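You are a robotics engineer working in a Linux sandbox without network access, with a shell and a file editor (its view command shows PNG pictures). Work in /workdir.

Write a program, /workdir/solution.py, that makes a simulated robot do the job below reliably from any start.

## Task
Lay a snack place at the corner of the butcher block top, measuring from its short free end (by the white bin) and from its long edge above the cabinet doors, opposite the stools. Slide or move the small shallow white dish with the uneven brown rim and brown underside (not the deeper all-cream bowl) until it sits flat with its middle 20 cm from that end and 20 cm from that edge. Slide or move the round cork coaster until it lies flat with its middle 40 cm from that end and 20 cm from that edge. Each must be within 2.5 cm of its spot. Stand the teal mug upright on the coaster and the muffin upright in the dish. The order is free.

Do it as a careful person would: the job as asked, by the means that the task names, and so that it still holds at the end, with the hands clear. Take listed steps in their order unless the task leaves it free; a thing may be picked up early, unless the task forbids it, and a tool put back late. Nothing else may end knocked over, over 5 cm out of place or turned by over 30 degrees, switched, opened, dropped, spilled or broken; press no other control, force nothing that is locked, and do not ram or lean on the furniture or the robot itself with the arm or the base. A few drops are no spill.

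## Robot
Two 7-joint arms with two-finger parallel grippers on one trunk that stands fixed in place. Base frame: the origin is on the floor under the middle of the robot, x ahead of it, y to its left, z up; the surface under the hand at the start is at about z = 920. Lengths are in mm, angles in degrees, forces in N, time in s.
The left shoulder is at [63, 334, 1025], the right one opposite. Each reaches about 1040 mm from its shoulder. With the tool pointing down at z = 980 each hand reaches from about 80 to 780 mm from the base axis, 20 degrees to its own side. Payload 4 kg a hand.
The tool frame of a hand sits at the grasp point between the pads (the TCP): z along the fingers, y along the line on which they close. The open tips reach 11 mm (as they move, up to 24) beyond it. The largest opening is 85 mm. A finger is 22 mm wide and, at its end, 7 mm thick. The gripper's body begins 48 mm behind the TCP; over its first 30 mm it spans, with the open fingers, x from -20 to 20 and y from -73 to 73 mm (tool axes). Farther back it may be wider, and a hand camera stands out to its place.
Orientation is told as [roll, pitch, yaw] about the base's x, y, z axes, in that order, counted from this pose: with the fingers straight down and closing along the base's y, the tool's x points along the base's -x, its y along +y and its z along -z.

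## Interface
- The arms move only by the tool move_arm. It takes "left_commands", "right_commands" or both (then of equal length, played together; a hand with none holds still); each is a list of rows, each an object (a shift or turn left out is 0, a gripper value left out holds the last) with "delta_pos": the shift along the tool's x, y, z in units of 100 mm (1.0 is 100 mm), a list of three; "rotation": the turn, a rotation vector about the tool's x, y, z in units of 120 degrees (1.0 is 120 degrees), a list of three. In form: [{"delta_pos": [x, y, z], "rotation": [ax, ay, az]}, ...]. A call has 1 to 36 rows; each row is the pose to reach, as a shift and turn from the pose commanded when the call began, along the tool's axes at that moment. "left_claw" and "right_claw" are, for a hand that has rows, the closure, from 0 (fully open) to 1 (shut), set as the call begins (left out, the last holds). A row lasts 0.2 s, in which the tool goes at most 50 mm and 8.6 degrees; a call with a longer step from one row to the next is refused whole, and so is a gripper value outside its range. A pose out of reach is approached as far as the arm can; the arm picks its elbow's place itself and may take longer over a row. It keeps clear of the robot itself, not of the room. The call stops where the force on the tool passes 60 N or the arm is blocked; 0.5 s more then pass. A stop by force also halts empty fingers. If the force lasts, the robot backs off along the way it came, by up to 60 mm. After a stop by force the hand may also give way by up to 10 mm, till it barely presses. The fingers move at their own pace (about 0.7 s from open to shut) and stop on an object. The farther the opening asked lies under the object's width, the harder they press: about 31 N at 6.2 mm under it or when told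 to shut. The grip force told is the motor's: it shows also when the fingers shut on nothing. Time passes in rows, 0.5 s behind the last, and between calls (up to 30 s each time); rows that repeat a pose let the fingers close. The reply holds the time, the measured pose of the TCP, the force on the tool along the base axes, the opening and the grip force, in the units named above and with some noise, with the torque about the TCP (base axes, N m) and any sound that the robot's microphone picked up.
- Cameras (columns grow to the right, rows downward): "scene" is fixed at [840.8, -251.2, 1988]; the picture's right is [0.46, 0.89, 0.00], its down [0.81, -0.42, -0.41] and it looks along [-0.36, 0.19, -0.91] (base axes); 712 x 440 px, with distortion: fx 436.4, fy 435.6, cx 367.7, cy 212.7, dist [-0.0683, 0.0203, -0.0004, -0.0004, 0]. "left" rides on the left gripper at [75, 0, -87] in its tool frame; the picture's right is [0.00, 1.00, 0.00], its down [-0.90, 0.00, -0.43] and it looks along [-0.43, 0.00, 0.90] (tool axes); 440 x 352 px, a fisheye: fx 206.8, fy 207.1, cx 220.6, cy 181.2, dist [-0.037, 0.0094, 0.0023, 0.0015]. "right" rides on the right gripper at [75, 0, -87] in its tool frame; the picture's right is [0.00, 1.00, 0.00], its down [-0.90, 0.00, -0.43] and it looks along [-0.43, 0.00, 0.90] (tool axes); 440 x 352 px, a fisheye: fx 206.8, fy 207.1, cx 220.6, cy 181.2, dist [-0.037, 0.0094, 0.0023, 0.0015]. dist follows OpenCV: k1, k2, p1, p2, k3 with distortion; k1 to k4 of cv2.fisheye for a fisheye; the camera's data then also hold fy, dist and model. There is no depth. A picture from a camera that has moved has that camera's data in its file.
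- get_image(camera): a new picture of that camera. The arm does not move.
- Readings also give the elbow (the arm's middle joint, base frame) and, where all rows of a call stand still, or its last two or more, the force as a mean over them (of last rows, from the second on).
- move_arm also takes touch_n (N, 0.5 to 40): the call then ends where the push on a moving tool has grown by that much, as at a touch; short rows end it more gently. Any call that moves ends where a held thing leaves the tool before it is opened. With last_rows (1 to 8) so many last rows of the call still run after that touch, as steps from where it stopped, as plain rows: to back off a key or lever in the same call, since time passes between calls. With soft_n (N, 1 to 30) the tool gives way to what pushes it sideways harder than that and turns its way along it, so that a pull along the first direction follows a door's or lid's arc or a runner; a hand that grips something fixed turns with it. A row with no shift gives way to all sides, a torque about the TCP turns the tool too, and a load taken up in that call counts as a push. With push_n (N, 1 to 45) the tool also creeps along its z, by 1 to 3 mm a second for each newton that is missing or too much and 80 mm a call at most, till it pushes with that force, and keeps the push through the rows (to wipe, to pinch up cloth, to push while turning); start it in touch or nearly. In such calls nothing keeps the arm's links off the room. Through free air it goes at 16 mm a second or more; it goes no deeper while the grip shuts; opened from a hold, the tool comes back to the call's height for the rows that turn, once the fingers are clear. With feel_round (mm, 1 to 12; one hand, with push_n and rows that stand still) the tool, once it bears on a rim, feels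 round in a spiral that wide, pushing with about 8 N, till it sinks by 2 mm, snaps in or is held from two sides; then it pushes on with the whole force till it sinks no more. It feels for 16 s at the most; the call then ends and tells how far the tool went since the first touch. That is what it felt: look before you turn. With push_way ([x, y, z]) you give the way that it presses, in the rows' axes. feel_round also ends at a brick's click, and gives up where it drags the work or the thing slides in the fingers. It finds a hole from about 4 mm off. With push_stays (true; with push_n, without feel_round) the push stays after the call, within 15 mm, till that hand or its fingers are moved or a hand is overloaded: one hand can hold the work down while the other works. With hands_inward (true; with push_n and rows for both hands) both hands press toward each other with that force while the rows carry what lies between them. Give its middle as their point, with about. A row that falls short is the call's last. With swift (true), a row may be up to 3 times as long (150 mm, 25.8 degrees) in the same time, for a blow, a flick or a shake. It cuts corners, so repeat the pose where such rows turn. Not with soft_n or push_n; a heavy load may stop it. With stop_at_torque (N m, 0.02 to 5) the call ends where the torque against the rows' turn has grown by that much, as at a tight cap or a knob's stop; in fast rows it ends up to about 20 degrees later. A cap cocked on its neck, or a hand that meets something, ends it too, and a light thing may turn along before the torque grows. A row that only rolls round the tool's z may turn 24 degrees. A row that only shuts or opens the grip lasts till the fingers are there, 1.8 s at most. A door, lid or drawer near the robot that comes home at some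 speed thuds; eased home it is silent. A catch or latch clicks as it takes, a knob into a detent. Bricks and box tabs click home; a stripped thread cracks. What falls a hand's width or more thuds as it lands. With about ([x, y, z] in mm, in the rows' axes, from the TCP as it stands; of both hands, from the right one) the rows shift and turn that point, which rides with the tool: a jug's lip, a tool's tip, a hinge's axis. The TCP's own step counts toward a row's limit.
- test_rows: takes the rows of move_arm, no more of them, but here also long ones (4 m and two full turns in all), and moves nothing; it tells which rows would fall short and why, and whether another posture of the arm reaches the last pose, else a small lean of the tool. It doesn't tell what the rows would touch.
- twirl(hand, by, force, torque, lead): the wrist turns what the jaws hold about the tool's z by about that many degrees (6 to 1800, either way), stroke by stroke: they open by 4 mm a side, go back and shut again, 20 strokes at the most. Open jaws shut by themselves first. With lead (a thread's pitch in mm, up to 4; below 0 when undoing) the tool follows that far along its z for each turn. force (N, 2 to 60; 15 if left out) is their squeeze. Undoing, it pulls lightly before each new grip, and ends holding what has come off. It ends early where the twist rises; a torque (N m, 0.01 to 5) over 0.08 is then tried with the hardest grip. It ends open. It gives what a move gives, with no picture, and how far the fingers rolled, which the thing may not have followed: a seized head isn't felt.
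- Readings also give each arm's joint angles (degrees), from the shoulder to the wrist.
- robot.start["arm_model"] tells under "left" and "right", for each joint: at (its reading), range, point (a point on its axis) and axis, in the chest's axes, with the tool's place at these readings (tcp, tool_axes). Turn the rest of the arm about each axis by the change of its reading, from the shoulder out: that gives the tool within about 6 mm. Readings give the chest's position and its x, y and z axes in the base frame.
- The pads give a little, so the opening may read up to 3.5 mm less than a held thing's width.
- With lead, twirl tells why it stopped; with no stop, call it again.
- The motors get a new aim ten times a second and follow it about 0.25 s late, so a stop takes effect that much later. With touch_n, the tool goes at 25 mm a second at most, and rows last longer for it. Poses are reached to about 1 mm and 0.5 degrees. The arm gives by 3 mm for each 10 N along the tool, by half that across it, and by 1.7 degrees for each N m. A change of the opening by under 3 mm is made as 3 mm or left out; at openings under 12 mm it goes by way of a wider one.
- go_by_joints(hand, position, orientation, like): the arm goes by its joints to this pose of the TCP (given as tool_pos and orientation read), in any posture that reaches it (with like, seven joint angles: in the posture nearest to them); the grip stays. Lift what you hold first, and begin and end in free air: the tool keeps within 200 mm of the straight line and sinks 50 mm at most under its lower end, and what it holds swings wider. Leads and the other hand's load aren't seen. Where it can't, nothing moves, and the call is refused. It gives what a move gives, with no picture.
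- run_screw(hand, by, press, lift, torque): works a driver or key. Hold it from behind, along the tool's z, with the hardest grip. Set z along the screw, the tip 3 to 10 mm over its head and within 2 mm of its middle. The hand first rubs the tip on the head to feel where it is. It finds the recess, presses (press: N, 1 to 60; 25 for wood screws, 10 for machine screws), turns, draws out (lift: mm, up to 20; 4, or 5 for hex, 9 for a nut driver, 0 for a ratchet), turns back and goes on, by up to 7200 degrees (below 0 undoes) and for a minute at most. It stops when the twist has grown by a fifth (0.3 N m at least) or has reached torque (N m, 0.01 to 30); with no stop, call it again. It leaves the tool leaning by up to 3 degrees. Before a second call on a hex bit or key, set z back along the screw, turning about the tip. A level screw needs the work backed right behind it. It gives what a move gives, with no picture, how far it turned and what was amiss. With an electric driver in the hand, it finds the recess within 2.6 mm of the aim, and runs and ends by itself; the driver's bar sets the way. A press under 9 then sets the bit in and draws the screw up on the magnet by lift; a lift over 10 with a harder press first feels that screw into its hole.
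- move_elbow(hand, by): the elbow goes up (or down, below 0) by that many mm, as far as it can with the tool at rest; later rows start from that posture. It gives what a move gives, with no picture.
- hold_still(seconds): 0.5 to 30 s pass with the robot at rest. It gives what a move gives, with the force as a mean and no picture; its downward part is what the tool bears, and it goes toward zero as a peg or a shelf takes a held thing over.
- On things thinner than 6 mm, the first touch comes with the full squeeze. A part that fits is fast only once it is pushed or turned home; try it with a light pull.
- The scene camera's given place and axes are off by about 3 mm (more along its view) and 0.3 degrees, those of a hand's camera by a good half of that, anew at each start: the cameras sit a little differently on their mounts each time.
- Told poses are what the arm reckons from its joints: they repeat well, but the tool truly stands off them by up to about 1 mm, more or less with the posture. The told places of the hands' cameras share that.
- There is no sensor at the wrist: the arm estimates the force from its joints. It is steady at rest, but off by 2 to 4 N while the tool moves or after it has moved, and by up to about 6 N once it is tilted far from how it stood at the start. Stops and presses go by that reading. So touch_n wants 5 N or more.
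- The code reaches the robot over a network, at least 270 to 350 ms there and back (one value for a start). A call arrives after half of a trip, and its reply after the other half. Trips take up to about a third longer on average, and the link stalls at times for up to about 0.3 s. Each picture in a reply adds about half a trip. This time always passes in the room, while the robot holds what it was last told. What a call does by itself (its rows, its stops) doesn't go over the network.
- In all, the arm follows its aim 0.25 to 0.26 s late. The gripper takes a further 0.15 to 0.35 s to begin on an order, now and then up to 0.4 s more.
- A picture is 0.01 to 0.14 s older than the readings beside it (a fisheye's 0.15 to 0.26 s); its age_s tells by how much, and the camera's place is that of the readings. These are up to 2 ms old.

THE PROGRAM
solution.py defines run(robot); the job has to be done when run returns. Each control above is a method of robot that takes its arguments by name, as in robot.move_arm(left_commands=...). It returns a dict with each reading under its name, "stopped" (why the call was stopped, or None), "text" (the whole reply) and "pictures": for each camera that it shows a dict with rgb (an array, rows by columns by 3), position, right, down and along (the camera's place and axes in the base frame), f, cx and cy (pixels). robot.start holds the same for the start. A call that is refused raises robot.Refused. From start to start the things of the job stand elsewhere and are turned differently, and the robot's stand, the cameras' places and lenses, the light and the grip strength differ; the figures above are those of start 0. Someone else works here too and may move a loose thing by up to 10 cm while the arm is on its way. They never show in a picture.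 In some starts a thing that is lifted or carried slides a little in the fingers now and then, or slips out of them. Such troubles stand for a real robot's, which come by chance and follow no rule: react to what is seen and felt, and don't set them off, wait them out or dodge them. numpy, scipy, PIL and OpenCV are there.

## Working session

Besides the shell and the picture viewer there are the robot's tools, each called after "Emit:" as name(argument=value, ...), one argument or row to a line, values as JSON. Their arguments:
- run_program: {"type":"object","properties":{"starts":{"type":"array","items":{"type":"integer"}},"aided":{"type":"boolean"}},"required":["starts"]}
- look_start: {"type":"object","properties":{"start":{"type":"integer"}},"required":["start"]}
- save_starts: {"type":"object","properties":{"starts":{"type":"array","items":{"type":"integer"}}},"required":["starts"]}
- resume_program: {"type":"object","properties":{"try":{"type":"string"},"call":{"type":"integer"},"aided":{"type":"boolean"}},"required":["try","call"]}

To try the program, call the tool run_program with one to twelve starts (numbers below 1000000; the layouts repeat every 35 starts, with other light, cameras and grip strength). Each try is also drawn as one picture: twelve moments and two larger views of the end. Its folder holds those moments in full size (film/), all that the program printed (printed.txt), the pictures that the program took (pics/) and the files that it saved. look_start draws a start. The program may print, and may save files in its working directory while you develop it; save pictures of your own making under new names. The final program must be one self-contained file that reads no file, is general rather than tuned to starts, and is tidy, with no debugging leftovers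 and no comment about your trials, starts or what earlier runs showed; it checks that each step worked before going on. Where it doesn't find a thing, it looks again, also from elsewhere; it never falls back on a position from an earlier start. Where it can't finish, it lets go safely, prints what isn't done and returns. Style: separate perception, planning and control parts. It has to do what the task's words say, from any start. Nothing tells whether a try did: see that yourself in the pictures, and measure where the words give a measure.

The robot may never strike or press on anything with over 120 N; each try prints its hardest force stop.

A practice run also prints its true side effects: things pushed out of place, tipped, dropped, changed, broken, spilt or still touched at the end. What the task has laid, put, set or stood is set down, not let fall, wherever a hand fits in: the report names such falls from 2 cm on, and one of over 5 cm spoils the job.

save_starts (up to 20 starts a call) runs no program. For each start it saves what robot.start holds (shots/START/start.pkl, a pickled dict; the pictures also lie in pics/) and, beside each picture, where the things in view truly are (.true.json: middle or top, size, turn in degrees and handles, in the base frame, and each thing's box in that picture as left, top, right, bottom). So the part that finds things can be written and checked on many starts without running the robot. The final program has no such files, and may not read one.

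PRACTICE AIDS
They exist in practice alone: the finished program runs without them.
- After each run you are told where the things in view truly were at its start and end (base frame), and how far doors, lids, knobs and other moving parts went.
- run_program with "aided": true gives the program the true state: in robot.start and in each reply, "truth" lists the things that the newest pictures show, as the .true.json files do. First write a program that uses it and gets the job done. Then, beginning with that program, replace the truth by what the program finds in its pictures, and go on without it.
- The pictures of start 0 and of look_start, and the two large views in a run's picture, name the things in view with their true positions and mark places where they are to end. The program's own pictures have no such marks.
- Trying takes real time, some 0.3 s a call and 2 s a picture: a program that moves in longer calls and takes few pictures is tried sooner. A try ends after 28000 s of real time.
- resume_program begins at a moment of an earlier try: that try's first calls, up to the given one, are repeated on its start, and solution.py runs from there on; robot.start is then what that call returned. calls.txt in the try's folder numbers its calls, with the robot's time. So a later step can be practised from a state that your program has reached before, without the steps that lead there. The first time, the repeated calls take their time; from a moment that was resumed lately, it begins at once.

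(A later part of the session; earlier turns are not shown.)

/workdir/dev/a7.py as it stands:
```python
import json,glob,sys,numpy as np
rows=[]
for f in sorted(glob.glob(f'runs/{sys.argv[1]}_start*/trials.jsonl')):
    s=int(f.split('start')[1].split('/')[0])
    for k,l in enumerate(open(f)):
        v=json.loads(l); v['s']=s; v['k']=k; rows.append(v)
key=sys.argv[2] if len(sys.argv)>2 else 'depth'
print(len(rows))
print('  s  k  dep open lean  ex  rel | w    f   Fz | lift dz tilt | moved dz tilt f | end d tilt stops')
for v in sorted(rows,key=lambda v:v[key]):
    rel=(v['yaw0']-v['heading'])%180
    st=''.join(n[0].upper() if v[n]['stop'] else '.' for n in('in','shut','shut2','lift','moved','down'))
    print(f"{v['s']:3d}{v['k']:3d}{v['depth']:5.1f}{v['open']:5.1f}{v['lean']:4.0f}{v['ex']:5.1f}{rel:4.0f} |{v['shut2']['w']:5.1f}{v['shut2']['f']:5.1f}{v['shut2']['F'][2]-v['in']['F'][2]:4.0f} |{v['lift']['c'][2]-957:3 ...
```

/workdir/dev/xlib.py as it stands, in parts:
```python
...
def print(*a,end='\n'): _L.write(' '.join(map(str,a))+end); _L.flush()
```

Emit:
run_program(
  starts=[0,1,20,5,22,38,41,43,47,51,58,65],
  aided=true,
)

```text
start 0: the program ran to its end; ended at 291 s after 166 calls; force stops 0; side effects: none; picture: runs/014_start0/film.png
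truly, at the start (base frame, mm): game dish middle [678.0, 55.0, 941.0], turned -5.0 degrees; butcher block top top [780.0, -220.0, 920.0], turned 90.0 degrees; coaster middle [660.0, -200.0, 923.0], turned 90.0 degrees; mug middle [519.0, -432.0, 968.0], turned 166.0 degrees; muffin middle [774.0, -134.0, 957.0], turned 104.0 degrees; sponge middle [610.0, -290.0, 934.0]
truly, at the end (base frame, mm): game dish middle [678.0, 55.0, 941.0], turned -5.0 degrees; butcher block top top [780.0, -220.0, 920.0], turned 90.0 degrees; coaster middle [660.0, -200.0, 923.0], turned 90.0 degrees; mug middle [519.0, -432.0, 968.0], turned 166.0 degrees; muffin middle [887.0, -117.0, 959.0], turned 58.0 degrees
joints [-9.4, 58.8, -13.6, 42.5, -43.3, 59.0, 81.3]
parked [-47.2, 19.4, 32.2, 59.0, -11.2, 103.6, 8.9] 287.8
[-64.0, 18.5, 4.0, 58.1, -1.6, 102.9, 1.2] 290.2 [240.3, -734.5, 1187.1] None

start 1: the program ran to its end; ended at 179 s after 102 calls; force stops 0; side effects: muffin tipped; picture: runs/014_start1/film.png
truly, at the start (base frame, mm): game dish middle [496.0, 84.0, 941.0], turned 5.0 degrees; butcher block top top [780.0, -270.0, 920.0], turned 90.0 degrees; coaster middle [660.0, -250.0, 923.0], turned 90.0 degrees; mug middle [305.0, -419.0, 968.0], turned 85.0 degrees; muffin middle [814.0, -309.0, 957.0], turned 100.0 degrees; sponge middle [610.0, -340.0, 934.0]
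truly, at the end (base frame, mm): game dish middle [496.0, 84.0, 941.0], turned 5.0 degrees; butcher block top top [780.0, -270.0, 920.0], turned 90.0 degrees; coaster middle [660.0, -250.0, 923.0], turned 90.0 degrees; mug middle [305.0, -419.0, 968.0], turned 85.0 degrees; muffin middle [839.0, -317.0, 951.0], turned 65.0 degrees
toppled at 8
joints [53.0, 69.3, 94.3, 72.4, -56.2, 52.3, -19.5]
parked [-29.0, 30.8, 78.7, 56.2, -32.9, 113.1, 26.0] 174.5
[-63.2, 20.1, 4.1, 54.4, -1.1, 105.6, 1.1] 178.8 [244.7, -738.1, 1194.0] None

start 20: the program ran to its end; ended at 104 s after 56 calls; force stops 0; side effects: muffin tipped; muffin broken; picture: runs/014_start20/film.png
truly, at the start (base frame, mm): game dish middle [484.0, 65.0, 941.0], turned 128.0 degrees; butcher block top top [680.0, -220.0, 920.0], turned 90.0 degrees; coaster middle [560.0, -200.0, 923.0], turned 90.0 degrees; mug middle [327.0, -383.0, 968.0], turned -159.0 degrees; muffin middle [705.0, -186.0, 957.0], turned 63.0 degrees; sponge middle [510.0, -290.0, 934.0]; spoon middle [621.0, -390.0, 923.0], turned 98.0 degrees; bowl middle [600.0, -530.0, 951.0], turned 90.0 degrees
truly, at the end (base frame, mm): game dish middle [484.0, 65.0, 941.0], turned 128.0 degrees; butcher block top top [680.0, -220.0, 920.0], turned 90.0 degrees; coaster middle [560.0, -200.0, 923.0], turned 90.0 degrees; mug middle [327.0, -383.0, 968.0], turned -159.0 degrees; muffin middle [679.0, -189.0, 948.0], turned -3.0 degrees; jerky pouch middle [315.0, -1055.0, 1020.0], turned -180.0 degrees; wooden catch-all bowl middle [315.0, -1100.0, 970.0], turned 90.0 degrees
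toppled at 4
joints [-13.8, 45.7, -20.6, 51.9, -16.6, 75.9, 78.1]
parked [-54.5, 19.4, 19.8, 57.0, -6.9, 104.6, 5.6] 101.3
[-65.1, 19.3, 1.7, 56.4, -0.7, 104.3, 0.7] 103.1 [241.5, -734.7, 1190.1] None

start 5: the program ran to its end; ended at 67 s after 32 calls; force stops 0; side effects: muffin tipped; picture: runs/014_start5/film.png
truly, at the start (base frame, mm): game dish middle [648.0, 146.0, 941.0], turned 63.0 degrees; butcher block top top [780.0, -320.0, 920.0], turned 90.0 degrees; coaster middle [660.0, -300.0, 923.0], turned 90.0 degrees; mug middle [475.0, -267.0, 968.0], turned 96.0 degrees; muffin middle [782.0, -313.0, 957.0], turned 28.0 degrees; sponge middle [610.0, -390.0, 934.0]
truly, at the end (base frame, mm): game dish middle [648.0, 146.0, 941.0], turned 63.0 degrees; butcher block top top [780.0, -320.0, 920.0], turned 90.0 degrees; coaster middle [660.0, -300.0, 923.0], turned 90.0 degrees; mug middle [475.0, -267.0, 968.0], turned 96.0 degrees; muffin middle [797.0, -202.0, 951.0], turned -47.0 degrees
toppled at 2
joints [11.3, 49.8, 30.1, 37.3, -34.8, 81.6, 40.9]
parked [-33.2, 24.0, 60.6, 58.8, -22.3, 107.2, 18.3] 62.3
[-65.2, 18.8, 1.9, 57.2, -1.0, 103.7, 0.6] 66.1 [240.3, -734.0, 1189.3] None

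start 22: the program ran to its end; ended at 288 s after 166 calls; force stops 0; side effects: none; picture: runs/014_start22/film.png
truly, at the start (base frame, mm): game dish middle [554.0, 18.0, 941.0], turned -8.0 degrees; butcher block top top [830.0, -220.0, 920.0], turned 90.0 degrees; coaster middle [710.0, -200.0, 923.0], turned 90.0 degrees; mug middle [520.0, -152.0, 968.0], turned -52.0 degrees; muffin middle [906.0, 17.0, 957.0], turned 95.0 degrees; sponge middle [660.0, -290.0, 934.0]
truly, at the end (base frame, mm): game dish middle [554.0, 18.0, 941.0], turned -8.0 degrees; butcher block top top [830.0, -220.0, 920.0], turned 90.0 degrees; coaster middle [710.0, -200.0, 923.0], turned 90.0 degrees; mug middle [520.0, -152.0, 968.0], turned -52.0 degrees; muffin middle [933.0, 8.0, 961.0], turned 90.0 degrees
joints [33.1, 51.8, 18.7, 56.5, 0.9, 20.9, -19.8]
parked [-44.9, 22.3, 37.4, 54.9, -13.5, 107.1, 10.4] 285.0
[-63.3, 20.8, 3.6, 54.0, -0.8, 105.8, 0.6] 287.6 [246.8, 739.4, 1191.4] None

start 38: the program ran to its end; ended at 90 s after 44 calls; force stops 0; side effects: muffin tipped; picture: runs/014_start38/film.png
truly, at the start (base frame, mm): game dish middle [584.0, 72.0, 941.0], turned -64.0 degrees; butcher block top top [830.0, -320.0, 920.0], turned 90.0 degrees; coaster middle [710.0, -300.0, 923.0], turned 90.0 degrees; mug middle [514.0, -499.0, 968.0], turned 87.0 degrees; muffin middle [875.0, 34.0, 957.0], turned -11.0 degrees; sponge middle [660.0, -390.0, 934.0]
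truly, at the end (base frame, mm): game dish middle [584.0, 72.0, 941.0], turned -64.0 degrees; butcher block top top [830.0, -320.0, 920.0], turned 90.0 degrees; coaster middle [710.0, -300.0, 923.0], turned 90.0 degrees; mug middle [514.0, -499.0, 968.0], turned 87.0 degrees; muffin middle [919.0, 40.0, 952.0], turned -30.0 degrees
toppled at 3
joints [45.1, 52.0, 34.6, 58.9, 3.4, 29.0, -39.1]
parked [-40.1, 22.0, 45.6, 57.5, -16.1, 105.9, 13.1] 85.9
[-64.8, 19.6, 1.8, 56.0, -0.5, 104.3, 0.2] 88.9 [243.1, 737.2, 1189.2] None

start 41: the program ran to its end; ended at 149 s after 77 calls; force stops 0; side effects: muffin tipped; picture: runs/014_start41/film.png
truly, at the start (base frame, mm): game dish middle [514.0, 256.0, 941.0], turned -128.0 degrees; butcher block top top [830.0, -170.0, 920.0], turned 90.0 degrees; coaster middle [710.0, -150.0, 923.0], turned 90.0 degrees; mug middle [500.0, -338.0, 968.0], turned 59.0 degrees; muffin middle [883.0, -64.0, 957.0], turned 81.0 degrees; sponge middle [660.0, -240.0, 934.0]; spoon middle [771.0, -340.0, 923.0], turned 98.0 degrees
truly, at the end (base frame, mm): game dish middle [514.0, 256.0, 941.0], turned -128.0 degrees; butcher block top top [830.0, -170.0, 920.0], turned 90.0 degrees; coaster middle [710.0, -150.0, 923.0], turned 90.0 degrees; mug middle [500.0, -338.0, 968.0], turned 59.0 degrees; muffin middle [905.0, -89.0, 952.0], turned 73.0 degrees; jerky pouch middle [465.0, -1005.0, 1020.0], turned -180.0 degrees
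toppled at 6
joints [48.0, 59.0, 40.1, 47.3, 13.8, 47.2, -64.4]
parked [-43.2, 21.0, 39.8, 57.8, -14.0, 105.3, 11.3] 145.2
[-65.1, 19.4, 1.8, 56.5, -0.7, 104.1, 0.6] 148.2 [241.7, -736.1, 1189.0] None

start 43: the program crashed; ended at 18 s after 3 calls; force stops 0; side effects: none; picture: runs/014_start43/film.png
truly, at the start (base frame, mm): game dish middle [532.0, 335.0, 941.0], turned -126.0 degrees; butcher block top top [680.0, -170.0, 920.0], turned 90.0 degrees; coaster middle [560.0, -150.0, 923.0], turned 90.0 degrees; mug middle [317.0, -350.0, 968.0], turned 112.0 degrees; muffin middle [734.0, 54.0, 957.0], turned -23.0 degrees; sponge middle [510.0, -240.0, 934.0]; spoon middle [621.0, -340.0, 923.0], turned 98.0 degrees
truly, at the end (base frame, mm): game dish middle [532.0, 335.0, 941.0], turned -126.0 degrees; butcher block top top [680.0, -170.0, 920.0], turned 90.0 degrees; coaster middle [560.0, -150.0, 923.0], turned 90.0 degrees; mug middle [317.0, -350.0, 968.0], turned 112.0 degrees; muffin middle [734.0, 54.0, 957.0], turned -23.0 degrees; jerky pouch middle [315.0, -1005.0, 1020.0], turned -180.0 degrees; mints pouch middle [300.0, -1050.0, 1017.0], turned -180.0 degrees; wooden catch-all bowl middle [315.0, -1050.0, 970.0], turned 90.0 degrees; placemat middle [975.0, 95.0, 921.0], its own corners [[1145.0, -156.0, 922.0], [1150.0, 343.0, 922.0], [805.0, 346.0, 922.0], [800.0, -153.0, 922.0]], 100% lying open; sponge middle [510.0, -240.0, 934.0]
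Traceback (most recent call last):
  File "solution.py", line 1124, in run
    a.travel(hand,look_pose(xy,48)[1]); tr(robot.get_image(camera=hand))
    ~~~~~~~~^^^^^^^^^^^^^^^^^^^^^^^^^^
  File "solution.py", line 788, in travel
    self.fly(hand, pose, opening)
    ~~~~~~~~^^^^^^^^^^^^^^^^^^^^^
  File "solution.py", line 778, in fly
    self.go(hand, swing(hand, self.pose(hand), pose), 46, opening=opening)
    ~~~~~~~^^^^^^^^^^^^^^^^^^^^^^^^^^^^^^^^^^^^^^^^^^^^^^^^^^^^^^^^^^^^^^^
  File "solution.py", line 762, in go
    raise Setback(f"the {hand} hand didn't get where it was sent: {stopped or 'it fell short'}")
<run_path>.Setback: the left hand didn't get where it was sent: it fell short

start 47: the program ran to its end; ended at 140 s after 80 calls; force stops 0; side effects: muffin tipped; picture: runs/014_start47/film.png
truly, at the start (base frame, mm): game dish middle [584.0, -68.0, 941.0], turned -166.0 degrees; butcher block top top [780.0, -270.0, 920.0], turned 90.0 degrees; coaster middle [660.0, -250.0, 923.0], turned 90.0 degrees; mug middle [458.0, -242.0, 968.0], turned -108.0 degrees; muffin middle [688.0, 94.0, 957.0], turned -14.0 degrees; sponge middle [610.0, -340.0, 934.0]; spoon middle [721.0, -440.0, 923.0], turned 98.0 degrees
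truly, at the end (base frame, mm): game dish middle [584.0, -68.0, 941.0], turned -166.0 degrees; butcher block top top [780.0, -270.0, 920.0], turned 90.0 degrees; coaster middle [660.0, -250.0, 923.0], turned 90.0 degrees; mug middle [458.0, -242.0, 968.0], turned -108.0 degrees; muffin middle [684.0, 75.0, 953.0], turned 52.0 degrees
toppled at 6
joints [37.0, 35.0, 19.9, 63.9, -4.7, 65.9, -23.7]
parked [-42.3, 21.4, 41.8, 59.2, -15.1, 104.3, 12.3] 136.8
[-65.3, 19.5, 2.2, 57.8, -1.4, 103.1, 1.1] 139.6 [241.6, 737.2, 1181.1] None

start 51: the program ran to its end; ended at 301 s after 172 calls; force stops 0; side effects: none; picture: runs/014_start51/film.png
truly, at the start (base frame, mm): game dish middle [461.0, 193.0, 941.0], turned -158.0 degrees; butcher block top top [780.0, -220.0, 920.0], turned 90.0 degrees; coaster middle [660.0, -200.0, 923.0], turned 90.0 degrees; mug middle [485.0, -418.0, 968.0], turned 86.0 degrees; muffin middle [844.0, 63.0, 957.0], turned 106.0 degrees; sponge middle [610.0, -290.0, 934.0]; spoon middle [721.0, -390.0, 923.0], turned 98.0 degrees
truly, at the end (base frame, mm): game dish middle [461.0, 193.0, 941.0], turned -158.0 degrees; butcher block top top [780.0, -220.0, 920.0], turned 90.0 degrees; coaster middle [660.0, -200.0, 923.0], turned 90.0 degrees; mug middle [485.0, -418.0, 968.0], turned 86.0 degrees; muffin middle [922.0, 34.0, 961.0], turned 88.0 degrees
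joints [33.9, 50.6, 29.3, 54.2, -24.2, 33.9, 2.0]
parked [-35.3, 23.5, 55.7, 58.5, -20.3, 106.7, 16.5] 297.1
[-64.8, 19.4, 2.1, 56.8, -0.7, 104.1, 0.3] 300.6 [241.2, 735.1, 1187.2] None

start 58: the program ran to its end; ended at 274 s after 167 calls; force stops 0; side effects: none; picture: runs/014_start58/film.png
truly, at the start (base frame, mm): game dish middle [448.0, 193.0, 941.0], turned 37.0 degrees; butcher block top top [780.0, -220.0, 920.0], turned 90.0 degrees; coaster middle [660.0, -200.0, 923.0], turned 90.0 degrees; mug middle [341.0, -408.0, 968.0], turned 1.0 degrees; muffin middle [885.0, -276.0, 957.0], turned -99.0 degrees; sponge middle [610.0, -290.0, 934.0]
truly, at the end (base frame, mm): game dish middle [448.0, 193.0, 941.0], turned 37.0 degrees; butcher block top top [780.0, -220.0, 920.0], turned 90.0 degrees; coaster middle [660.0, -200.0, 923.0], turned 90.0 degrees; mug middle [341.0, -408.0, 968.0], turned 1.0 degrees; muffin middle [894.0, -272.0, 957.0], turned -103.0 degrees
joints [18.9, 46.4, 36.4, 59.4, -41.7, 45.2, 25.4]
parked [-34.8, 26.6, 61.5, 54.6, -24.4, 110.1, 19.1] 270.0
[-63.4, 20.9, 3.6, 53.1, -0.8, 106.2, 1.0] 273.6 [246.7, -741.5, 1194.7] None

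start 65: the program ran to its end; ended at 302 s after 166 calls; force stops 0; side effects: none; picture: runs/014_start65/film.png
truly, at the start (base frame, mm): game dish middle [576.0, -8.0, 941.0], turned 96.0 degrees; butcher block top top [780.0, -220.0, 920.0], turned 90.0 degrees; coaster middle [660.0, -200.0, 923.0], turned 90.0 degrees; mug middle [376.0, -323.0, 968.0], turned -124.0 degrees; muffin middle [754.0, 148.0, 957.0], turned -159.0 degrees; sponge middle [610.0, -290.0, 934.0]
truly, at the end (base frame, mm): game dish middle [576.0, -8.0, 941.0], turned 96.0 degrees; butcher block top top [780.0, -220.0, 920.0], turned 90.0 degrees; coaster middle [660.0, -200.0, 923.0], turned 90.0 degrees; mug middle [376.0, -323.0, 968.0], turned -124.0 degrees; muffin middle [767.0, 160.0, 957.0], turned -154.0 degrees
joints [6.6, 49.8, 1.1, 34.4, -14.8, 82.9, 48.3]
parked [-47.1, 19.9, 32.8, 57.3, -11.3, 105.5, 8.9] 299.3
[-65.2, 18.9, 1.8, 56.6, -0.7, 104.5, 0.5] 301.8 [239.2, 732.8, 1192.0] None
```

```bash
cd /workdir && python dev/a7.py 014; cat runs/014_start43/calls.txt
```

```text
99
  s  k  dep open lean  ex  rel | w    f   Fz | lift dz tilt | moved dz tilt f | end d tilt stops
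  0 11-16.0 63.6  47 -0.6  81 | 64.0  0.7   0 |  0  0 |  0  0  0.1 |  7   0 .S....
 65  9-16.0 64.4  32 -1.3  78 | 65.2  2.7   1 | 14  0 | 13  2  1.8 |  2   0 ......
  1  4-16.0 64.3  45 -2.4  79 | 65.0  1.7   2 |  0  0 |  0  0  0.0 |  2   0 ...L..
 51 10-15.9 66.5  50  0.7 150 | 68.0  3.8   2 |  4 10 |  3  7  0.2 |  8   8 ...L..
 41  5-15.7 62.2  55 -0.3 100 | 63.6  4.1   2 |  7 23 |  7 34  2.1 | 21  76 ....M.
 20  0-15.5 61.8  18  2.1  72 | 61.6  4.4   3 |  0  0 |  0  0  0.0 |  5   0 ...L..
 58 11-15.4 64.3  50 -1.5  98 | 68.4  9.0   0 |  1  0 |  0  0  0.4 |  5   0 ..SL..
  0  4-15.3 62.7  50  0.3  73 | 63.2  3.3   3 |  4 10 |  0  0  0.4 | 11   0 .S.L..
 47  2-15.2 63.2  26  1.8 118 | 64.9  2.9   1 | 13  8 | 13 13  2.8 | 11   0 ......
 65 10-15.1 65.6  44  0.9 160 | 65.2  2.5  -2 |  0  0 |  0  0  0.0 |  1   0 ..S...
 47  4-15.1 63.6  34 -1.9 174 | 64.4  2.9   2 |  4  9 |  0  0  0.2 | 16   0 ...L..
  1  1-14.5 61.7  29  0.3  76 | 60.8  4.6   2 | 12  0 | 14  0  3.8 |  1   0 .S....
  0  7-14.3 63.1  40 -2.1  66 | 64.0  2.2   3 |  2  5 |  0  0  0.4 |  3   0 ..S...
 58  3-14.2 64.5  52 -1.0  96 | 65.2  2.7   2 | 10  1 |  7 27  2.3 | 25   0 ...L..
  1  5-14.2 63.4  19  2.1  90 | 64.2  3.2   2 |  0  0 |  0  0  0.0 |  3   0 ...L..
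 65  3-14.2 64.4  52 -0.1 165 | 66.8 10.3   0 | 15  1 | 14  1  2.9 |  3   0 ..S...
  1  7-14.2 64.7  50 -2.0 128 | 63.5  1.3   2 |  9 14 |  3 54  1.2 |  8  76 ...L..
 51  4-14.1 64.8  41  0.7 143 | 67.3  4.4   2 | 13  1 | 13  0  4.7 |  3   0 ......
  0 13-14.0 63.8  55  0.8 174 | 65.1  3.2   2 | 15  4 | 17  4  2.6 |  4   5 ......
  0  5-13.6 62.7  49  2.0  70 | 63.7  2.9   1 |  4 12 |  6 25  1.4 | 19   0 ...L..
 58  1-13.5 62.5  47 -1.7  74 | 64.4  6.0  -0 | 15  0 | 15  0  2.5 |  4   0 ..S...
 58  7-13.4 63.9  49 -2.5  78 | 65.2  2.7   0 | 13  0 | 14  1  2.4 |  2   0 ......
 47  0-13.0 65.1   6 -1.3 166 | 66.0  3.3  -1 |  0  0 |  1  0  0.7 |  1   0 ..S...
  0  3-13.0 64.6  52 -0.3 133 | 65.1  1.6  -0 |  7 29 |  0  0  1.2 |  2   0 .S....
 38  2-12.8 65.5  52 -1.4 166 | 66.7  3.1   2 |  4 10 |  7 34  2.7 | 25  74 ...L..
 51  8-12.7 63.1  48 -1.5  87 | 63.9  3.3   2 | 17  6 | 17  6  2.7 |  1   7 ......
  0  6-12.6 62.5  53 -0.1  74 | 63.7  3.3   1 | 14  0 | 16  0  2.0 |  2   0 ......
  0  2-12.5 63.6  31  1.6  77 | 64.0  2.5   1 | 15  0 | 15  0  2.0 |  1   0 ......
 51  7-12.5 61.7  52  0.4 109 | 63.6  3.5   2 | 16  6 | 17  6  2.9 |  1   7 ......
 51  0-12.4 64.3  41  1.6 155 | 65.6  4.6   2 |  3  5 |  0  0  1.6 |  6   0 ...L..
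  5  0-12.4 65.5  32 -0.1 157 | 65.1  0.0  -2 |  0  0 |  0  0  0.0 | 29   0 ......
 47  3-12.2 66.7  15  1.8 166 | 68.1  3.3   3 |  4  9 |  0  0  0.9 |  5   0 ...L..
 58  4-11.9 62.4  53  0.1  97 | 63.6  3.7   1 | 14  0 | 14  0  2.7 |  3   0 ......
 51 13-11.9 63.0  46  1.8  97 | 67.3  0.4   1 |  4  3 |  4  3  0.1 | 17   3 ..SL..
 41  0-11.8 62.8  44 -0.7  82 | 64.8  3.8   2 | 13  0 | 15  0  3.4 |  3   0 ......
  0  0-11.8 62.7  49 -1.0  66 | 64.0  2.2  -1 |  4 10 |  0  0  0.1 | 15   0 ..S...
 65  0-11.8 63.0  34  1.9  73 | 64.0  5.1   0 | 10  0 | 12  0  3.7 |  2   0 ......
 20  3-11.7 63.3  32  1.8 177 | 64.0  2.2   0 |  7 14 |  5 47  0.7 | 36  79 ..S...
 22 12-11.7 61.6  52 -0.9  95 | 62.9  2.0  -1 | 18  4 | 18  4  2.2 |  3   5 ......
 22  9-11.7 63.6  51  0.3  90 | 64.4  1.6  -2 | 17  0 | 18  0  1.6 |  2   0 ..S...
 65 13-11.6 63.1  19 -0.5  79 | 64.3  2.8   3 | 15  0 | 16  0  2.4 |  3   0 ......
 22 13-11.5 64.4  54 -2.1 101 | 64.8  1.5   1 | 16  5 |  8  8  0.8 |  2  10 .....D
  5  1-11.4 63.5  19 -1.1 169 | 64.4  3.1  -1 |  4 12 |  7 35  2.6 | 30  76 ..S...
 58  6-10.9 62.1  46 -1.9  87 | 63.6  3.5   2 | 15  0 | 14  0  2.8 |  1   0 ......
 65  1-10.8 64.2  50 -1.1  65 | 65.5  4.0   4 | 12  0 | 13  3  2.5 |  2   0 ......
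 41  1-10.6 62.1  55 -0.7  77 | 64.0  4.5   2 | 13  0 | 14  0  3.4 |  2   0 ......
 65  5-10.4 61.5  48  0.2  88 | 62.8  3.6   3 | 11  0 | 13  0  3.3 |  3   0 ......
 65  4-10.3 64.0  18  1.1  69 | 65.2  8.4  -1 | 15  0 | 16  0  2.6 |  1   0 ..S...
 38  1-10.2 63.4  51  0.4 171 | 65.1  3.6   3 |  0  1 |  0  0  0.0 | 18   0 ....M.
  1  3-10.0 63.7  49 -0.1  94 | 62.7  3.9   0 | 13  0 | 14  0  2.8 |  3   0 ......
 65 12 -9.9 63.0  22  0.9  65 | 64.0  3.5   2 | 13  3 | 13  9  2.4 |  6   0 ......
 58 12 -9.8 61.6  39  0.3 102 | 62.9  2.2  -1 | 19  1 | 18  0  2.5 |  4   0 ..S...
 22  8 -9.6 61.5  54 -1.2  84 | 62.5  2.3   2 | 10  0 | 13  0  2.3 |  1   0 ......
 22  2 -9.6 64.6  51 -1.7 130 | 64.8  1.9   3 | 15  1 | 11  2  1.1 |  4   0 ....M.
  0  8 -9.4 61.8  47  1.7  82 | 61.6  4.0   2 | 14  0 | 15  0  3.2 |  2   0 ......
 22  3 -9.3 63.5  47 -2.5 102 | 67.7 11.8   2 | 13  0 | 14  0  2.4 |  2   0 ..S...
 58  0 -9.2 63.0  30  0.4  69 | 64.8  3.6   3 | 14  0 | 15  0  3.4 |  1   0 ......
  1  6 -9.1 63.5  50 -0.3  94 | 62.7  3.2   3 | 13  0 | 14  0  2.8 |  0   0 ......
 41  4 -8.9 62.4  42 -1.0  68 | 64.4  4.2  -1 | 15  0 |  0  0  0.0 | 12   0 ....M.
 65  6 -8.9 64.0  27  1.1  92 | 65.2  3.5   1 | 11  5 |  1  1  3.0 |  2   0 ...L..
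 51  6 -8.8 64.6  55 -1.2 143 | 66.0  3.9   2 | 14  6 | 16  6  3.9 |  3   7 ......
 20  2 -8.8 62.3  29 -1.9  74 | 63.1  2.8   2 |  3  8 |  4 12  1.7 |  8   0 ...L..
 58 10 -8.8 62.8  36 -2.1 107 | 64.4  2.8   3 | 15  0 | 15  0  2.8 |  2   0 ......
 51  3 -8.6 64.9  39  1.3 133 | 66.6  2.8   1 | 16  2 | 14  4  1.9 |  2   0 ......
 47  5 -8.5 65.7  17 -0.7 172 | 66.0  2.5  -2 |  8  4 |  6 41  1.3 | 18  74 .S.L..
 65  7 -8.5 63.1  33 -0.2  79 | 64.3  2.1  -1 |  2  3 |  4 12  2.7 |  8   0 ...L..
 47  1 -8.4 67.0  42  1.7 140 | 67.6  3.1   1 |  9  3 | 11  3  1.5 |  3   0 ...L..
 58  5 -8.2 61.6  41 -1.7 120 | 70.5  8.7   0 | 13  0 | 12  7  2.9 |  3   0 ..S...
 51 12 -7.9 62.9  43 -0.4  88 | 66.0 10.0   0 |  5  7 |  7 38  0.1 |  9   7 ..SLM.
 38  0 -7.9 65.4  55  1.8 167 | 67.6  3.6   2 | 11  0 | 14  0  3.1 |  3   0 ......
 22  5 -7.9 62.5  54  2.0  98 | 64.0  5.7  -1 | 16  0 | 15  0  2.2 |  4   0 ..S...
 58  9 -7.6 62.3  40  1.1 105 | 64.0  4.4   2 | 13  0 | 14  0  2.8 |  1   0 ......
  0 12 -7.6 61.8  43 -1.9  73 | 61.6  3.9   2 | 11  1 | 13  1  3.7 |  2   4 ......
 22  4 -7.5 63.5  45  0.3 119 | 64.4  3.3   4 | 10  8 | 12  9  2.4 |  4   0 ......
 51  1 -7.4 62.6  42  0.1 123 | 71.7  5.9  -0 |  3  6 |  0  0  0.1 | 26   0 ..SLM.
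 22 10 -7.2 63.9  50  1.1 111 | 64.8  1.6   1 | 11  9 | 14  9  1.6 |  7   4 ...L..
 22 11 -7.2 64.4  51 -1.2 110 | 64.8  1.0   2 | 19  4 | 19  2  1.0 |  2   4 ..S...
 22  0 -7.1 63.9  49 -1.6 120 | 64.0  3.2   2 | 12  1 | 15  1  3.0 |  1   0 ......
 65 11 -6.9 63.7  37 -0.3  75 | 63.6  2.8   1 | 14  0 | 15  0  2.8 |  2   0 ......
 51  2 -6.9 62.6  42  1.5 126 | 63.9  2.5   1 | 15  0 | 15  0  2.8 |  1   0 ......
 51  5 -6.8 62.9  42 -1.2 122 | 70.4 14.5  -0 |  2  4 |  3  2  0.3 | 21   6 ..SL..
  0  9 -6.8 64.3  42  1.8  77 | 65.1  1.8   1 | 15  0 | 15  0  2.1 |  0   0 ......
 22  7 -6.6 63.9  53 -0.9 137 | 65.1  4.2   3 | 12  0 | 14  0  2.8 |  1   0 ......
 58 13 -6.6 61.7  39  2.0  70 | 68.0 12.0  -1 | 16  0 | 15  0  3.0 |  4   0 .SS...
 65  8 -6.6 66.6  26 -2.0 165 | 66.0  2.9   4 | 14  0 | 14  0  2.1 |  2   0 ......
 22  1 -6.6 63.2  50  2.4  93 | 64.8  4.2   3 | 13  0 | 11  4  2.5 |  2   0 ......
 41  2 -6.5 62.9  42  2.4  81 | 64.8  3.6   1 | 13  0 |  5 15  3.1 | 16   0 ....M.
 65  2 -6.4 63.9  47 -1.0  93 | 64.3  4.2   1 | 12  0 | 14  0  3.6 |  1   0 ......
 20  1 -6.4 63.6  31  1.6  99 | 64.9  1.2  -2 | 17  3 | 16  5  1.0 |  6   0 .S....
  0 10 -6.3 62.0  55  0.8  65 | 68.9 13.1   0 | 14  0 | 15  1  2.8 |  3   0 ..S...
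 58  8 -6.3 62.0  52  1.2  71 | 63.6  2.8   1 | 14  0 | 15  0  3.3 |  3   0 ......
  1  0 -6.2 63.0  25 -2.1  99 | 62.3  6.3   4 | 10  0 | 12  0  5.0 |  4   0 ......
  1  2 -6.0 64.7  39  1.9 131 | 65.7  1.5  -1 |  9  8 |  6 14  1.0 |  9   0 ..S...
  0  1 -5.6 63.5  42  1.8  73 | 64.5  2.4   1 | 14  0 | 14  0  1.7 |  2   0 ......
 22  6 -5.5 62.2  49  1.9 111 | 63.3  2.8   2 | 14  0 | 14  0  1.8 |  1   0 ......
 51 11 -5.3 65.7  47 -2.2 147 | 70.4  0.8  -0 |  3  7 |  3  6 12.1 |  3   6 ..SLM.
 51  9 -5.2 63.8  45 -1.4 118 | 64.3  2.6   1 | 17  6 | 17  7  2.0 |  3   7 ......
 58  2 -5.2 63.0  52  1.9  91 | 72.8  1.0   0 | 14  0 | 13  0  2.7 |  3   0 ..S...
 41  3 -5.0 61.5  54  2.1  81 | 63.6  3.7   3 |  6  5 |  6  4  3.4 |  1   0 ......
1 5.4 s move_arm
2 10.8 s move_arm
3 17.6 s move_arm
```

```bash
cd /workdir && python - <<'EOF'
import json,glob,numpy as np
for k,l in enumerate(open('runs/014_start20/trials.jsonl')):
    v=json.loads(l); rel=(v['yaw0']-v['heading'])%180
    print(f"{k:2d} d{v['depth']:5.1f} o{v['open']:5.1f} rel{rel:4.0f}", ' '.join(f"{v[n]['w']:5.1f}/{v[n]['f']:4.1f}/{v[n]['F'][2]:4.1f}" for n in('shut','shut2','lift','moved','down','free')))
R=[]
for f in glob.glob('runs/01[34]_start*/trials.jsonl'):
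    s=int(f.split('start')[1].split('/')[0])
    for l in open(f):
        v=json.loads(l); v['s']=s; v['rel']=(v['yaw0']-v['heading'])%180
        v['chat']=bool(v['shut']['stop'] or v['shut2']['stop'] or v['shut']['f']>9 or v['shut2']['f']>8.5)
        v['bad']=v['moved']['tilt']-v['in']['tilt']>9 or v['moved']['c'][2]-v['m0'][2]<7
        v['aey']=abs(v['ey']); R.append(v)
def tab(key,edges,sel=lambda v:True):
    print(key,end=': ')
    for a,b in zip(edges,edges[1:]):
        q=[v for v in R if a<=v[key]<b and sel(v)]
        if q: print(f"[{a},{b}) n{len(q)} chat{np.mean([v['chat'] for v in q]):.2f} bad{np.mean([v['bad'] for v in q]):.2f} |",end=' ')
    print()
tab('lean',[0,12,20,28,36,45,56],lambda v:v['depth']>-8 and v['rel']>60)
tab('depth',[-16,-12,-8,-4,0,4,8],lambda v:v['lean']<36 and v['rel']>60)
tab('rel',[0,20,40,60,80,100,120,140,160,180],lambda v:v['lean']<40 and v['depth']>-8)
tab('open',[60,61.5,63,64.5,67],lambda v:v['lean']<40 and v['depth']>-8 and v['rel']>60)
tab('aey',[0,.7,1.4,2.1],lambda v:v['lean']<40 and v['depth']>-8)
tab('ex',[-3,-1,1,3],lambda v:v['lean']<40 and v['depth']>-8)
for s in sorted({v['s'] for v in R}):
    q=[v for v in R if v['s']==s and v['depth']>-9]
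    if q: print(s,len(q),round(np.mean([v['chat'] for v in q]),2),round(np.mean([v['lean'] for v in q])),end=' | ')
q=[v for v in R if v['depth']>-8 and v['rel']>60 and v['lean']<40]
print('\nbad given chat',np.mean([v['bad'] for v in q if v['chat']]),'no chat',np.mean([v['bad'] for v in q if not v['chat']]),len(q))
for v in q:
    if v['bad'] and not v['chat']: print(v['s'],round(v['depth']),round(v['open'],1),round(v['lean']),round(v['rel']),v['shut2']['f'],v['lift']['c'][2],v['lift']['tilt'],v['moved']['c'][2],v['moved']['tilt'])
EOF
head -30 runs/014_start20/calls.txt | tr '\n' ';'; echo 'def run(robot): pass' > solution.py
```

```text
 0 d-15.5 o 61.8 rel  72  61.2/ 3.6/ 3.8  61.6/ 4.4/ 2.3  60.7/ 1.3/-2.2  60.5/ 0.0/-1.3  61.2/ 4.7/ 8.3  84.7/ 0.0/-1.1
 1 d -6.4 o 63.6 rel  99  64.9/ 2.5/-2.0  64.9/ 1.2/-1.9  64.9/ 1.2/-2.2  64.9/ 1.0/-3.1  64.9/ 1.7/-1.2  85.1/ 0.1/-0.4
 2 d -8.8 o 62.3 rel  74  63.1/ 3.4/ 1.1  63.1/ 2.8/ 0.7  62.7/ 1.4/-2.9  62.7/ 1.7/-1.0  63.1/ 4.2/ 3.1  85.1/ 0.3/-0.7
 3 d-11.7 o 63.3 rel 177  63.6/ 7.5/ 3.3  64.0/ 2.2/-0.9  64.0/ 0.9/-1.2  64.0/ 0.7/-1.6  63.6/ 1.1/-1.0  85.1/ 0.4/-1.0
lean: [0,12) n19 chat0.11 bad0.16 | [12,20) n16 chat0.25 bad0.06 | [20,28) n30 chat0.13 bad0.10 | [28,36) n37 chat0.16 bad0.11 | [36,45) n23 chat0.30 bad0.26 | [45,56) n16 chat0.31 bad0.12 | 
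depth: [-16,-12) n10 chat0.20 bad0.70 | [-12,-8) n12 chat0.33 bad0.50 | [-8,-4) n27 chat0.07 bad0.04 | [-4,0) n23 chat0.26 bad0.04 | [0,4) n27 chat0.11 bad0.22 | [4,8) n25 chat0.20 bad0.12 | 
rel: [0,20) n12 chat0.33 bad0.58 | [20,40) n15 chat0.40 bad0.47 | [40,60) n28 chat0.25 bad0.18 | [60,80) n27 chat0.11 bad0.07 | [80,100) n18 chat0.17 bad0.06 | [100,120) n20 chat0.40 bad0.25 | [120,140) n21 chat0.19 bad0.19 | [140,160) n16 chat0.06 bad0.06 | [160,180) n15 chat0.07 bad0.00 | 
open: [60,61.5) n27 chat0.15 bad0.11 | [61.5,63) n35 chat0.23 bad0.11 | [63,64.5) n24 chat0.12 bad0.08 | [64.5,67) n31 chat0.16 bad0.13 | 
aey: [0,0.7) n58 chat0.16 bad0.12 | [0.7,1.4) n54 chat0.28 bad0.26 | [1.4,2.1) n60 chat0.22 bad0.18 | 
ex: [-3,-1) n49 chat0.24 bad0.16 | [-1,1) n62 chat0.23 bad0.21 | [1,3) n61 chat0.18 bad0.18 | 
0 4 0.25 45 | 1 24 0.54 30 | 8 3 0.0 29 | 9 11 0.27 30 | 10 6 0.0 33 | 12 16 0.31 22 | 14 10 0.0 25 | 20 24 0.29 23 | 22 8 0.25 50 | 24 2 1.0 18 | 26 22 0.05 31 | 27 22 0.05 16 | 30 7 0.0 28 | 34 22 0.18 23 | 38 1 0.0 55 | 41 3 0.0 46 | 47 2 0.5 30 | 51 8 0.5 44 | 58 6 0.5 43 | 65 5 0.0 34 | 
bad given chat 0.35 no chat 0.061855670103092786 117
20 0 60.2 6 109 4.4 964.0 13 966.0 13
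34 -6 66.0 10 147 4.4 964.0 8 960.0 8
34 4 65.8 27 67 1.9 971.0 14 970.0 14
34 6 64.7 30 87 2.3 972.0 0 965.0 18
9 3 61.7 18 78 4.4 958.0 0 958.0 0
27 3 60.3 6 109 4.8 958.0 0 958.0 0
1 5.3 s move_arm;2 10.7 s move_arm;3 18.2 s move_arm;4 18.6 s get_image;5 19.0 s get_image;6 21.1 s move_arm;7 22.3 s move_arm;8 22.7 s get_image;9 24.8 s move_arm;10 26.9 s move_arm;11 28.1 s move_arm;12 29.4 s move_arm;13 30.6 s move_arm;14 32.5 s move_arm;15 32.8 s get_image;16 34.6 s move_arm;17 36.6 s move_arm;18 38.0 s move_arm;19 40.2 s move_arm;20 40.5 s get_image;21 42.6 s move_arm;22 45.0 s move_arm;23 46.2 s move_arm;24 48.0 s move_arm;25 50.0 s move_arm;26 50.2 s get_image;27 52.0 s move_arm;28 53.4 s move_arm;29 54.9 s move_arm;30 57.3 s move_arm;
```

Emit:
resume_program(
  try="014_start20",
  call=14,
)

```text
start 20: the program ran to its end; ended at 33 s after 0 calls; force stops 0; side effects: none; picture: runs/015_start20/film.png
truly, at the start (base frame, mm): game dish middle [484.0, 65.0, 941.0], turned 128.0 degrees; butcher block top top [680.0, -220.0, 920.0], turned 90.0 degrees; coaster middle [560.0, -200.0, 923.0], turned 90.0 degrees; mug middle [327.0, -383.0, 968.0], turned -159.0 degrees; muffin middle [705.0, -186.0, 957.0], turned 63.0 degrees; sponge middle [510.0, -290.0, 934.0]; spoon middle [621.0, -390.0, 923.0], turned 98.0 degrees; bowl middle [600.0, -530.0, 951.0], turned 90.0 degrees
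truly, at the end (base frame, mm): game dish middle [484.0, 65.0, 941.0], turned 128.0 degrees; butcher block top top [680.0, -220.0, 920.0], turned 90.0 degrees; coaster middle [560.0, -200.0, 923.0], turned 90.0 degrees; mug middle [327.0, -383.0, 968.0], turned -159.0 degrees; muffin middle [708.0, -184.0, 957.0], turned 67.0 degrees; sponge middle [510.0, -290.0, 934.0]; spoon middle [621.0, -390.0, 923.0], turned 98.0 degrees; placemat middle [975.0, 45.0, 921.0], its own corners [[1145.0, -206.0, 922.0], [1150.0, 294.0, 922.0], [805.0, 297.0, 922.0], [800.0, -203.0, 922.0]], 100% lying open; bowl middle [600.0, -530.0, 951.0], turned 90.0 degrees; salt jar cap middle [730.0, -600.0, 1008.0], turned 130.0 degrees; salt jar middle [730.0, -600.0, 966.0], turned 130.0 degrees
```

Emit:
resume_program(
  try="014_start20",
  call=19,
)

```text
start 20: the program ran to its end; ended at 40 s after 0 calls; force stops 0; side effects: none; picture: runs/016_start20/film.png
truly, at the start (base frame, mm): game dish middle [484.0, 65.0, 941.0], turned 128.0 degrees; butcher block top top [680.0, -220.0, 920.0], turned 90.0 degrees; coaster middle [560.0, -200.0, 923.0], turned 90.0 degrees; mug middle [327.0, -383.0, 968.0], turned -159.0 degrees; muffin middle [705.0, -186.0, 957.0], turned 63.0 degrees; sponge middle [510.0, -290.0, 934.0]; spoon middle [621.0, -390.0, 923.0], turned 98.0 degrees; bowl middle [600.0, -530.0, 951.0], turned 90.0 degrees
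truly, at the end (base frame, mm): game dish middle [484.0, 65.0, 941.0], turned 128.0 degrees; butcher block top top [680.0, -220.0, 920.0], turned 90.0 degrees; coaster middle [560.0, -200.0, 923.0], turned 90.0 degrees; mug middle [327.0, -383.0, 968.0], turned -159.0 degrees; muffin middle [709.0, -183.0, 957.0], turned 69.0 degrees; sponge middle [510.0, -290.0, 934.0]; spoon middle [621.0, -390.0, 923.0], turned 98.0 degrees; placemat middle [975.0, 45.0, 921.0], its own corners [[1145.0, -206.0, 922.0], [1150.0, 294.0, 922.0], [805.0, 297.0, 922.0], [800.0, -203.0, 922.0]], 100% lying open; bowl middle [600.0, -530.0, 951.0], turned 90.0 degrees; salt jar cap middle [730.0, -600.0, 1008.0], turned 130.0 degrees; salt jar middle [730.0, -600.0, 966.0], turned 130.0 degrees
```

Emit:
resume_program(
  try="014_start20",
  call=41,
)

```text
start 20: the program ran to its end; ended at 73 s after 0 calls; force stops 0; side effects: none; picture: runs/017_start20/film.png
truly, at the start (base frame, mm): game dish middle [484.0, 65.0, 941.0], turned 128.0 degrees; butcher block top top [680.0, -220.0, 920.0], turned 90.0 degrees; coaster middle [560.0, -200.0, 923.0], turned 90.0 degrees; mug middle [327.0, -383.0, 968.0], turned -159.0 degrees; muffin middle [705.0, -186.0, 957.0], turned 63.0 degrees; sponge middle [510.0, -290.0, 934.0]; spoon middle [621.0, -390.0, 923.0], turned 98.0 degrees; bowl middle [600.0, -530.0, 951.0], turned 90.0 degrees
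truly, at the end (base frame, mm): game dish middle [484.0, 65.0, 941.0], turned 128.0 degrees; butcher block top top [680.0, -220.0, 920.0], turned 90.0 degrees; coaster middle [560.0, -200.0, 923.0], turned 90.0 degrees; mug middle [327.0, -383.0, 968.0], turned -159.0 degrees; muffin middle [715.0, -187.0, 957.0], turned 70.0 degrees; sponge middle [510.0, -290.0, 934.0]; spoon middle [621.0, -390.0, 923.0], turned 98.0 degrees; bowl middle [600.0, -530.0, 951.0], turned 90.0 degrees; placemat middle [975.0, 45.0, 921.0], its own corners [[1145.0, -206.0, 922.0], [1150.0, 294.0, 922.0], [805.0, 297.0, 922.0], [800.0, -203.0, 922.0]], 100% lying open; salt jar cap middle [730.0, -600.0, 1008.0], turned 130.0 degrees; salt jar middle [730.0, -600.0, 966.0], turned 130.0 degrees
```

```bash
cd /workdir && sed -n '38,56p' runs/014_start20/calls.txt | tr '\n' ';'; ls -la runs/017_start20; python -c "
import json
v=json.loads(open('runs/014_start20/trials.jsonl').readlines()[3])
for n in ('in','shut','shut2','lift','moved','down','free','end'): print(n,v[n])"
```

```text
38 67.8 s get_image;39 69.7 s move_arm;40 71.2 s move_arm;41 72.8 s move_arm;42 78.2 s move_arm;43 78.5 s get_image;44 80.8 s move_arm;45 82.3 s move_arm;46 83.3 s move_arm;47 85.1 s move_arm;48 87.1 s move_arm;49 87.4 s get_image;50 89.2 s move_arm;51 90.5 s move_arm;52 92.1 s move_arm;53 93.7 s move_arm;54 101.3 s move_arm;55 103.1 s go_by_joints;56 103.4 s get_image;total 1444
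drwxr-xr-x  3 agent agent    4096 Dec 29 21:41 .
drwxr-xr-x 68 agent agent    4096 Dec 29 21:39 ..
-rw-r--r--  1 agent agent     777 Jan  1  1970 calls.txt
drwxr-xr-x  2 agent agent    4096 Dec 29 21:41 film
-rw-r--r--  1 agent agent 1454922 Jan  1  1970 film.png
-rw-r--r--  1 agent agent       0 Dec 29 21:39 printed.txt
-rw-r--r--  1 agent agent      21 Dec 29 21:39 solution.py
in {'w': 85.1, 'f': 0.0, 'F': [-0.7, -0.2, -1.2], 'p': [713.1, -199.4, 977.0], 'c': [714.0, -195.0, 957.0], 'tilt': 0, 'yaw': 72.0, 'stop': ''}
shut {'w': 63.6, 'f': 7.5, 'F': [-1.1, -0.8, 3.3], 'p': [714.2, -200.3, 981.0], 'c': [716.0, -194.0, 957.0], 'tilt': 2, 'yaw': 72.0, 'stop': ''}
shut2 {'w': 64.0, 'f': 2.2, 'F': [-1.0, -0.4, -0.9], 'p': [714.0, -199.4, 977.6], 'c': [715.0, -193.0, 957.0], 'tilt': 1, 'yaw': 73.0, 'stop': 'stopped in row 2 (right hand): the held thing left the tool; the comma'}
lift {'w': 64.0, 'f': 0.9, 'F': [-1.3, -1.8, -1.2], 'p': [713.6, -199.5, 993.1], 'c': [715.0, -194.0, 964.0], 'tilt': 14, 'yaw': 77.0, 'stop': ''}
moved {'w': 64.0, 'f': 0.7, 'F': [0.3, -0.8, -1.6], 'p': [714.0, -199.2, 992.2], 'c': [713.0, -202.0, 962.0], 'tilt': 47, 'yaw': 79.0, 'stop': ''}
down {'w': 63.6, 'f': 1.1, 'F': [0.8, 0.4, -1.0], 'p': [714.1, -199.7, 978.7], 'c': [713.0, -202.0, 952.0], 'tilt': 73, 'yaw': 90.0, 'stop': ''}
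free {'w': 85.1, 'f': 0.4, 'F': [0.1, 0.1, -1.0], 'p': [713.7, -199.7, 980.3], 'c': [698.0, -195.0, 951.0], 'tilt': 75, 'yaw': 13.0, 'stop': ''}
end {'w': 85.1, 'f': 0.1, 'F': [-1.3, -0.9, -0.5], 'p': [706.0, -230.1, 1028.5], 'c': [679.0, -189.0, 948.0], 'tilt': 79, 'yaw': -3.0, 'stop': ''}
```

Emit:
resume_program(
  try="014_start20",
  call=48,
)

```text
start 20: the program ran to its end; ended at 87 s after 0 calls; force stops 0; side effects: muffin is still touched; picture: runs/018_start20/film.png
truly, at the start (base frame, mm): game dish middle [484.0, 65.0, 941.0], turned 128.0 degrees; butcher block top top [680.0, -220.0, 920.0], turned 90.0 degrees; coaster middle [560.0, -200.0, 923.0], turned 90.0 degrees; mug middle [327.0, -383.0, 968.0], turned -159.0 degrees; muffin middle [705.0, -186.0, 957.0], turned 63.0 degrees; sponge middle [510.0, -290.0, 934.0]; spoon middle [621.0, -390.0, 923.0], turned 98.0 degrees; bowl middle [600.0, -530.0, 951.0], turned 90.0 degrees
truly, at the end (base frame, mm): game dish middle [484.0, 65.0, 941.0], turned 128.0 degrees; butcher block top top [680.0, -220.0, 920.0], turned 90.0 degrees; coaster middle [560.0, -200.0, 923.0], turned 90.0 degrees; mug middle [327.0, -383.0, 968.0], turned -159.0 degrees; muffin middle [718.0, -189.0, 963.0], turned 72.0 degrees; sponge middle [510.0, -290.0, 934.0]; spoon middle [621.0, -390.0, 923.0], turned 98.0 degrees; bowl middle [600.0, -530.0, 951.0], turned 90.0 degrees; placemat middle [975.0, 45.0, 921.0], its own corners [[1145.0, -206.0, 922.0], [1150.0, 294.0, 922.0], [805.0, 297.0, 922.0], [800.0, -203.0, 922.0]], 100% lying open; salt jar cap middle [730.0, -600.0, 1008.0], turned 130.0 degrees; salt jar middle [730.0, -600.0, 966.0], turned 130.0 degrees
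```

```bash
cd /workdir && echo 'def run(robot): print(robot.start["text"])' > solution.py
```

```text
(no output)
```

Emit:
resume_program(
  try="014_start43",
  call=3,
)

```text
start 43: the program ran to its end; ended at 18 s after 0 calls; force stops 0; side effects: none; picture: runs/019_start43/film.png
truly, at the start (base frame, mm): game dish middle [532.0, 335.0, 941.0], turned -126.0 degrees; butcher block top top [680.0, -170.0, 920.0], turned 90.0 degrees; coaster middle [560.0, -150.0, 923.0], turned 90.0 degrees; mug middle [317.0, -350.0, 968.0], turned 112.0 degrees; muffin middle [734.0, 54.0, 957.0], turned -23.0 degrees; sponge middle [510.0, -240.0, 934.0]; spoon middle [621.0, -340.0, 923.0], turned 98.0 degrees
truly, at the end (base frame, mm): game dish middle [532.0, 335.0, 941.0], turned -126.0 degrees; butcher block top top [680.0, -170.0, 920.0], turned 90.0 degrees; coaster middle [560.0, -150.0, 923.0], turned 90.0 degrees; mug middle [317.0, -350.0, 968.0], turned 112.0 degrees; muffin middle [734.0, 54.0, 957.0], turned -23.0 degrees; jerky pouch middle [315.0, -1005.0, 1020.0], turned -180.0 degrees; mints pouch middle [300.0, -1050.0, 1017.0], turned -180.0 degrees; wooden catch-all bowl middle [315.0, -1050.0, 970.0], turned 90.0 degrees; placemat middle [975.0, 95.0, 921.0], its own corners [[1145.0, -156.0, 922.0], [1150.0, 343.0, 922.0], [805.0, 346.0, 922.0], [800.0, -153.0, 922.0]], 100% lying open; sponge middle [510.0, -240.0, 934.0]
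time_s: 17.6
left_tool_pos: [635.0, 102.7, 1174.7]
left_orientation: [-5.8, 16.9, 137.9]
left_wrist_force: [-2.1, 2.1, -0.9]
left_wrist_torque: [-0.49, -0.15, 0.02]
left_width: 85.2
left_finger_force: 0.1
left_joint angles: [175.3, -47.8, 90.0, 43.9, 65.3, 102.6, -3.7]
left_elbow: [367.1, 343.1, 1312.1]
left hand out of reach, approached as far as the arm can: row 29 (row 29: joint 1 at its end (1 is at the shoulder); short by 7.0 mm and 3.0 degrees)
right_tool_pos: [241.8, -734.7, 1190.2]
right_orientation: [0.2, 0.1, 114.1]
right_wrist_force: [1.7, -1.0, -1.2]
right_wrist_torque: [0.04, 0.32, 0.29]
right_width: 85.2
right_finger_force: 0.0
right_joint angles: [-33.0, 24.9, 61.4, 58.0, -22.7, 108.0, 18.7]
right_elbow: [208.0, -435.9, 1404.0]
left joints allow a turn about the tool's z of: [180.0, -170.0]
chest position: [-0.2, 0.1, 1024.7]
chest axes: [[1.0, 0.0, 0.0], [0.0, 1.0, 0.0], [0.0, 0.0, 1.0]]
```

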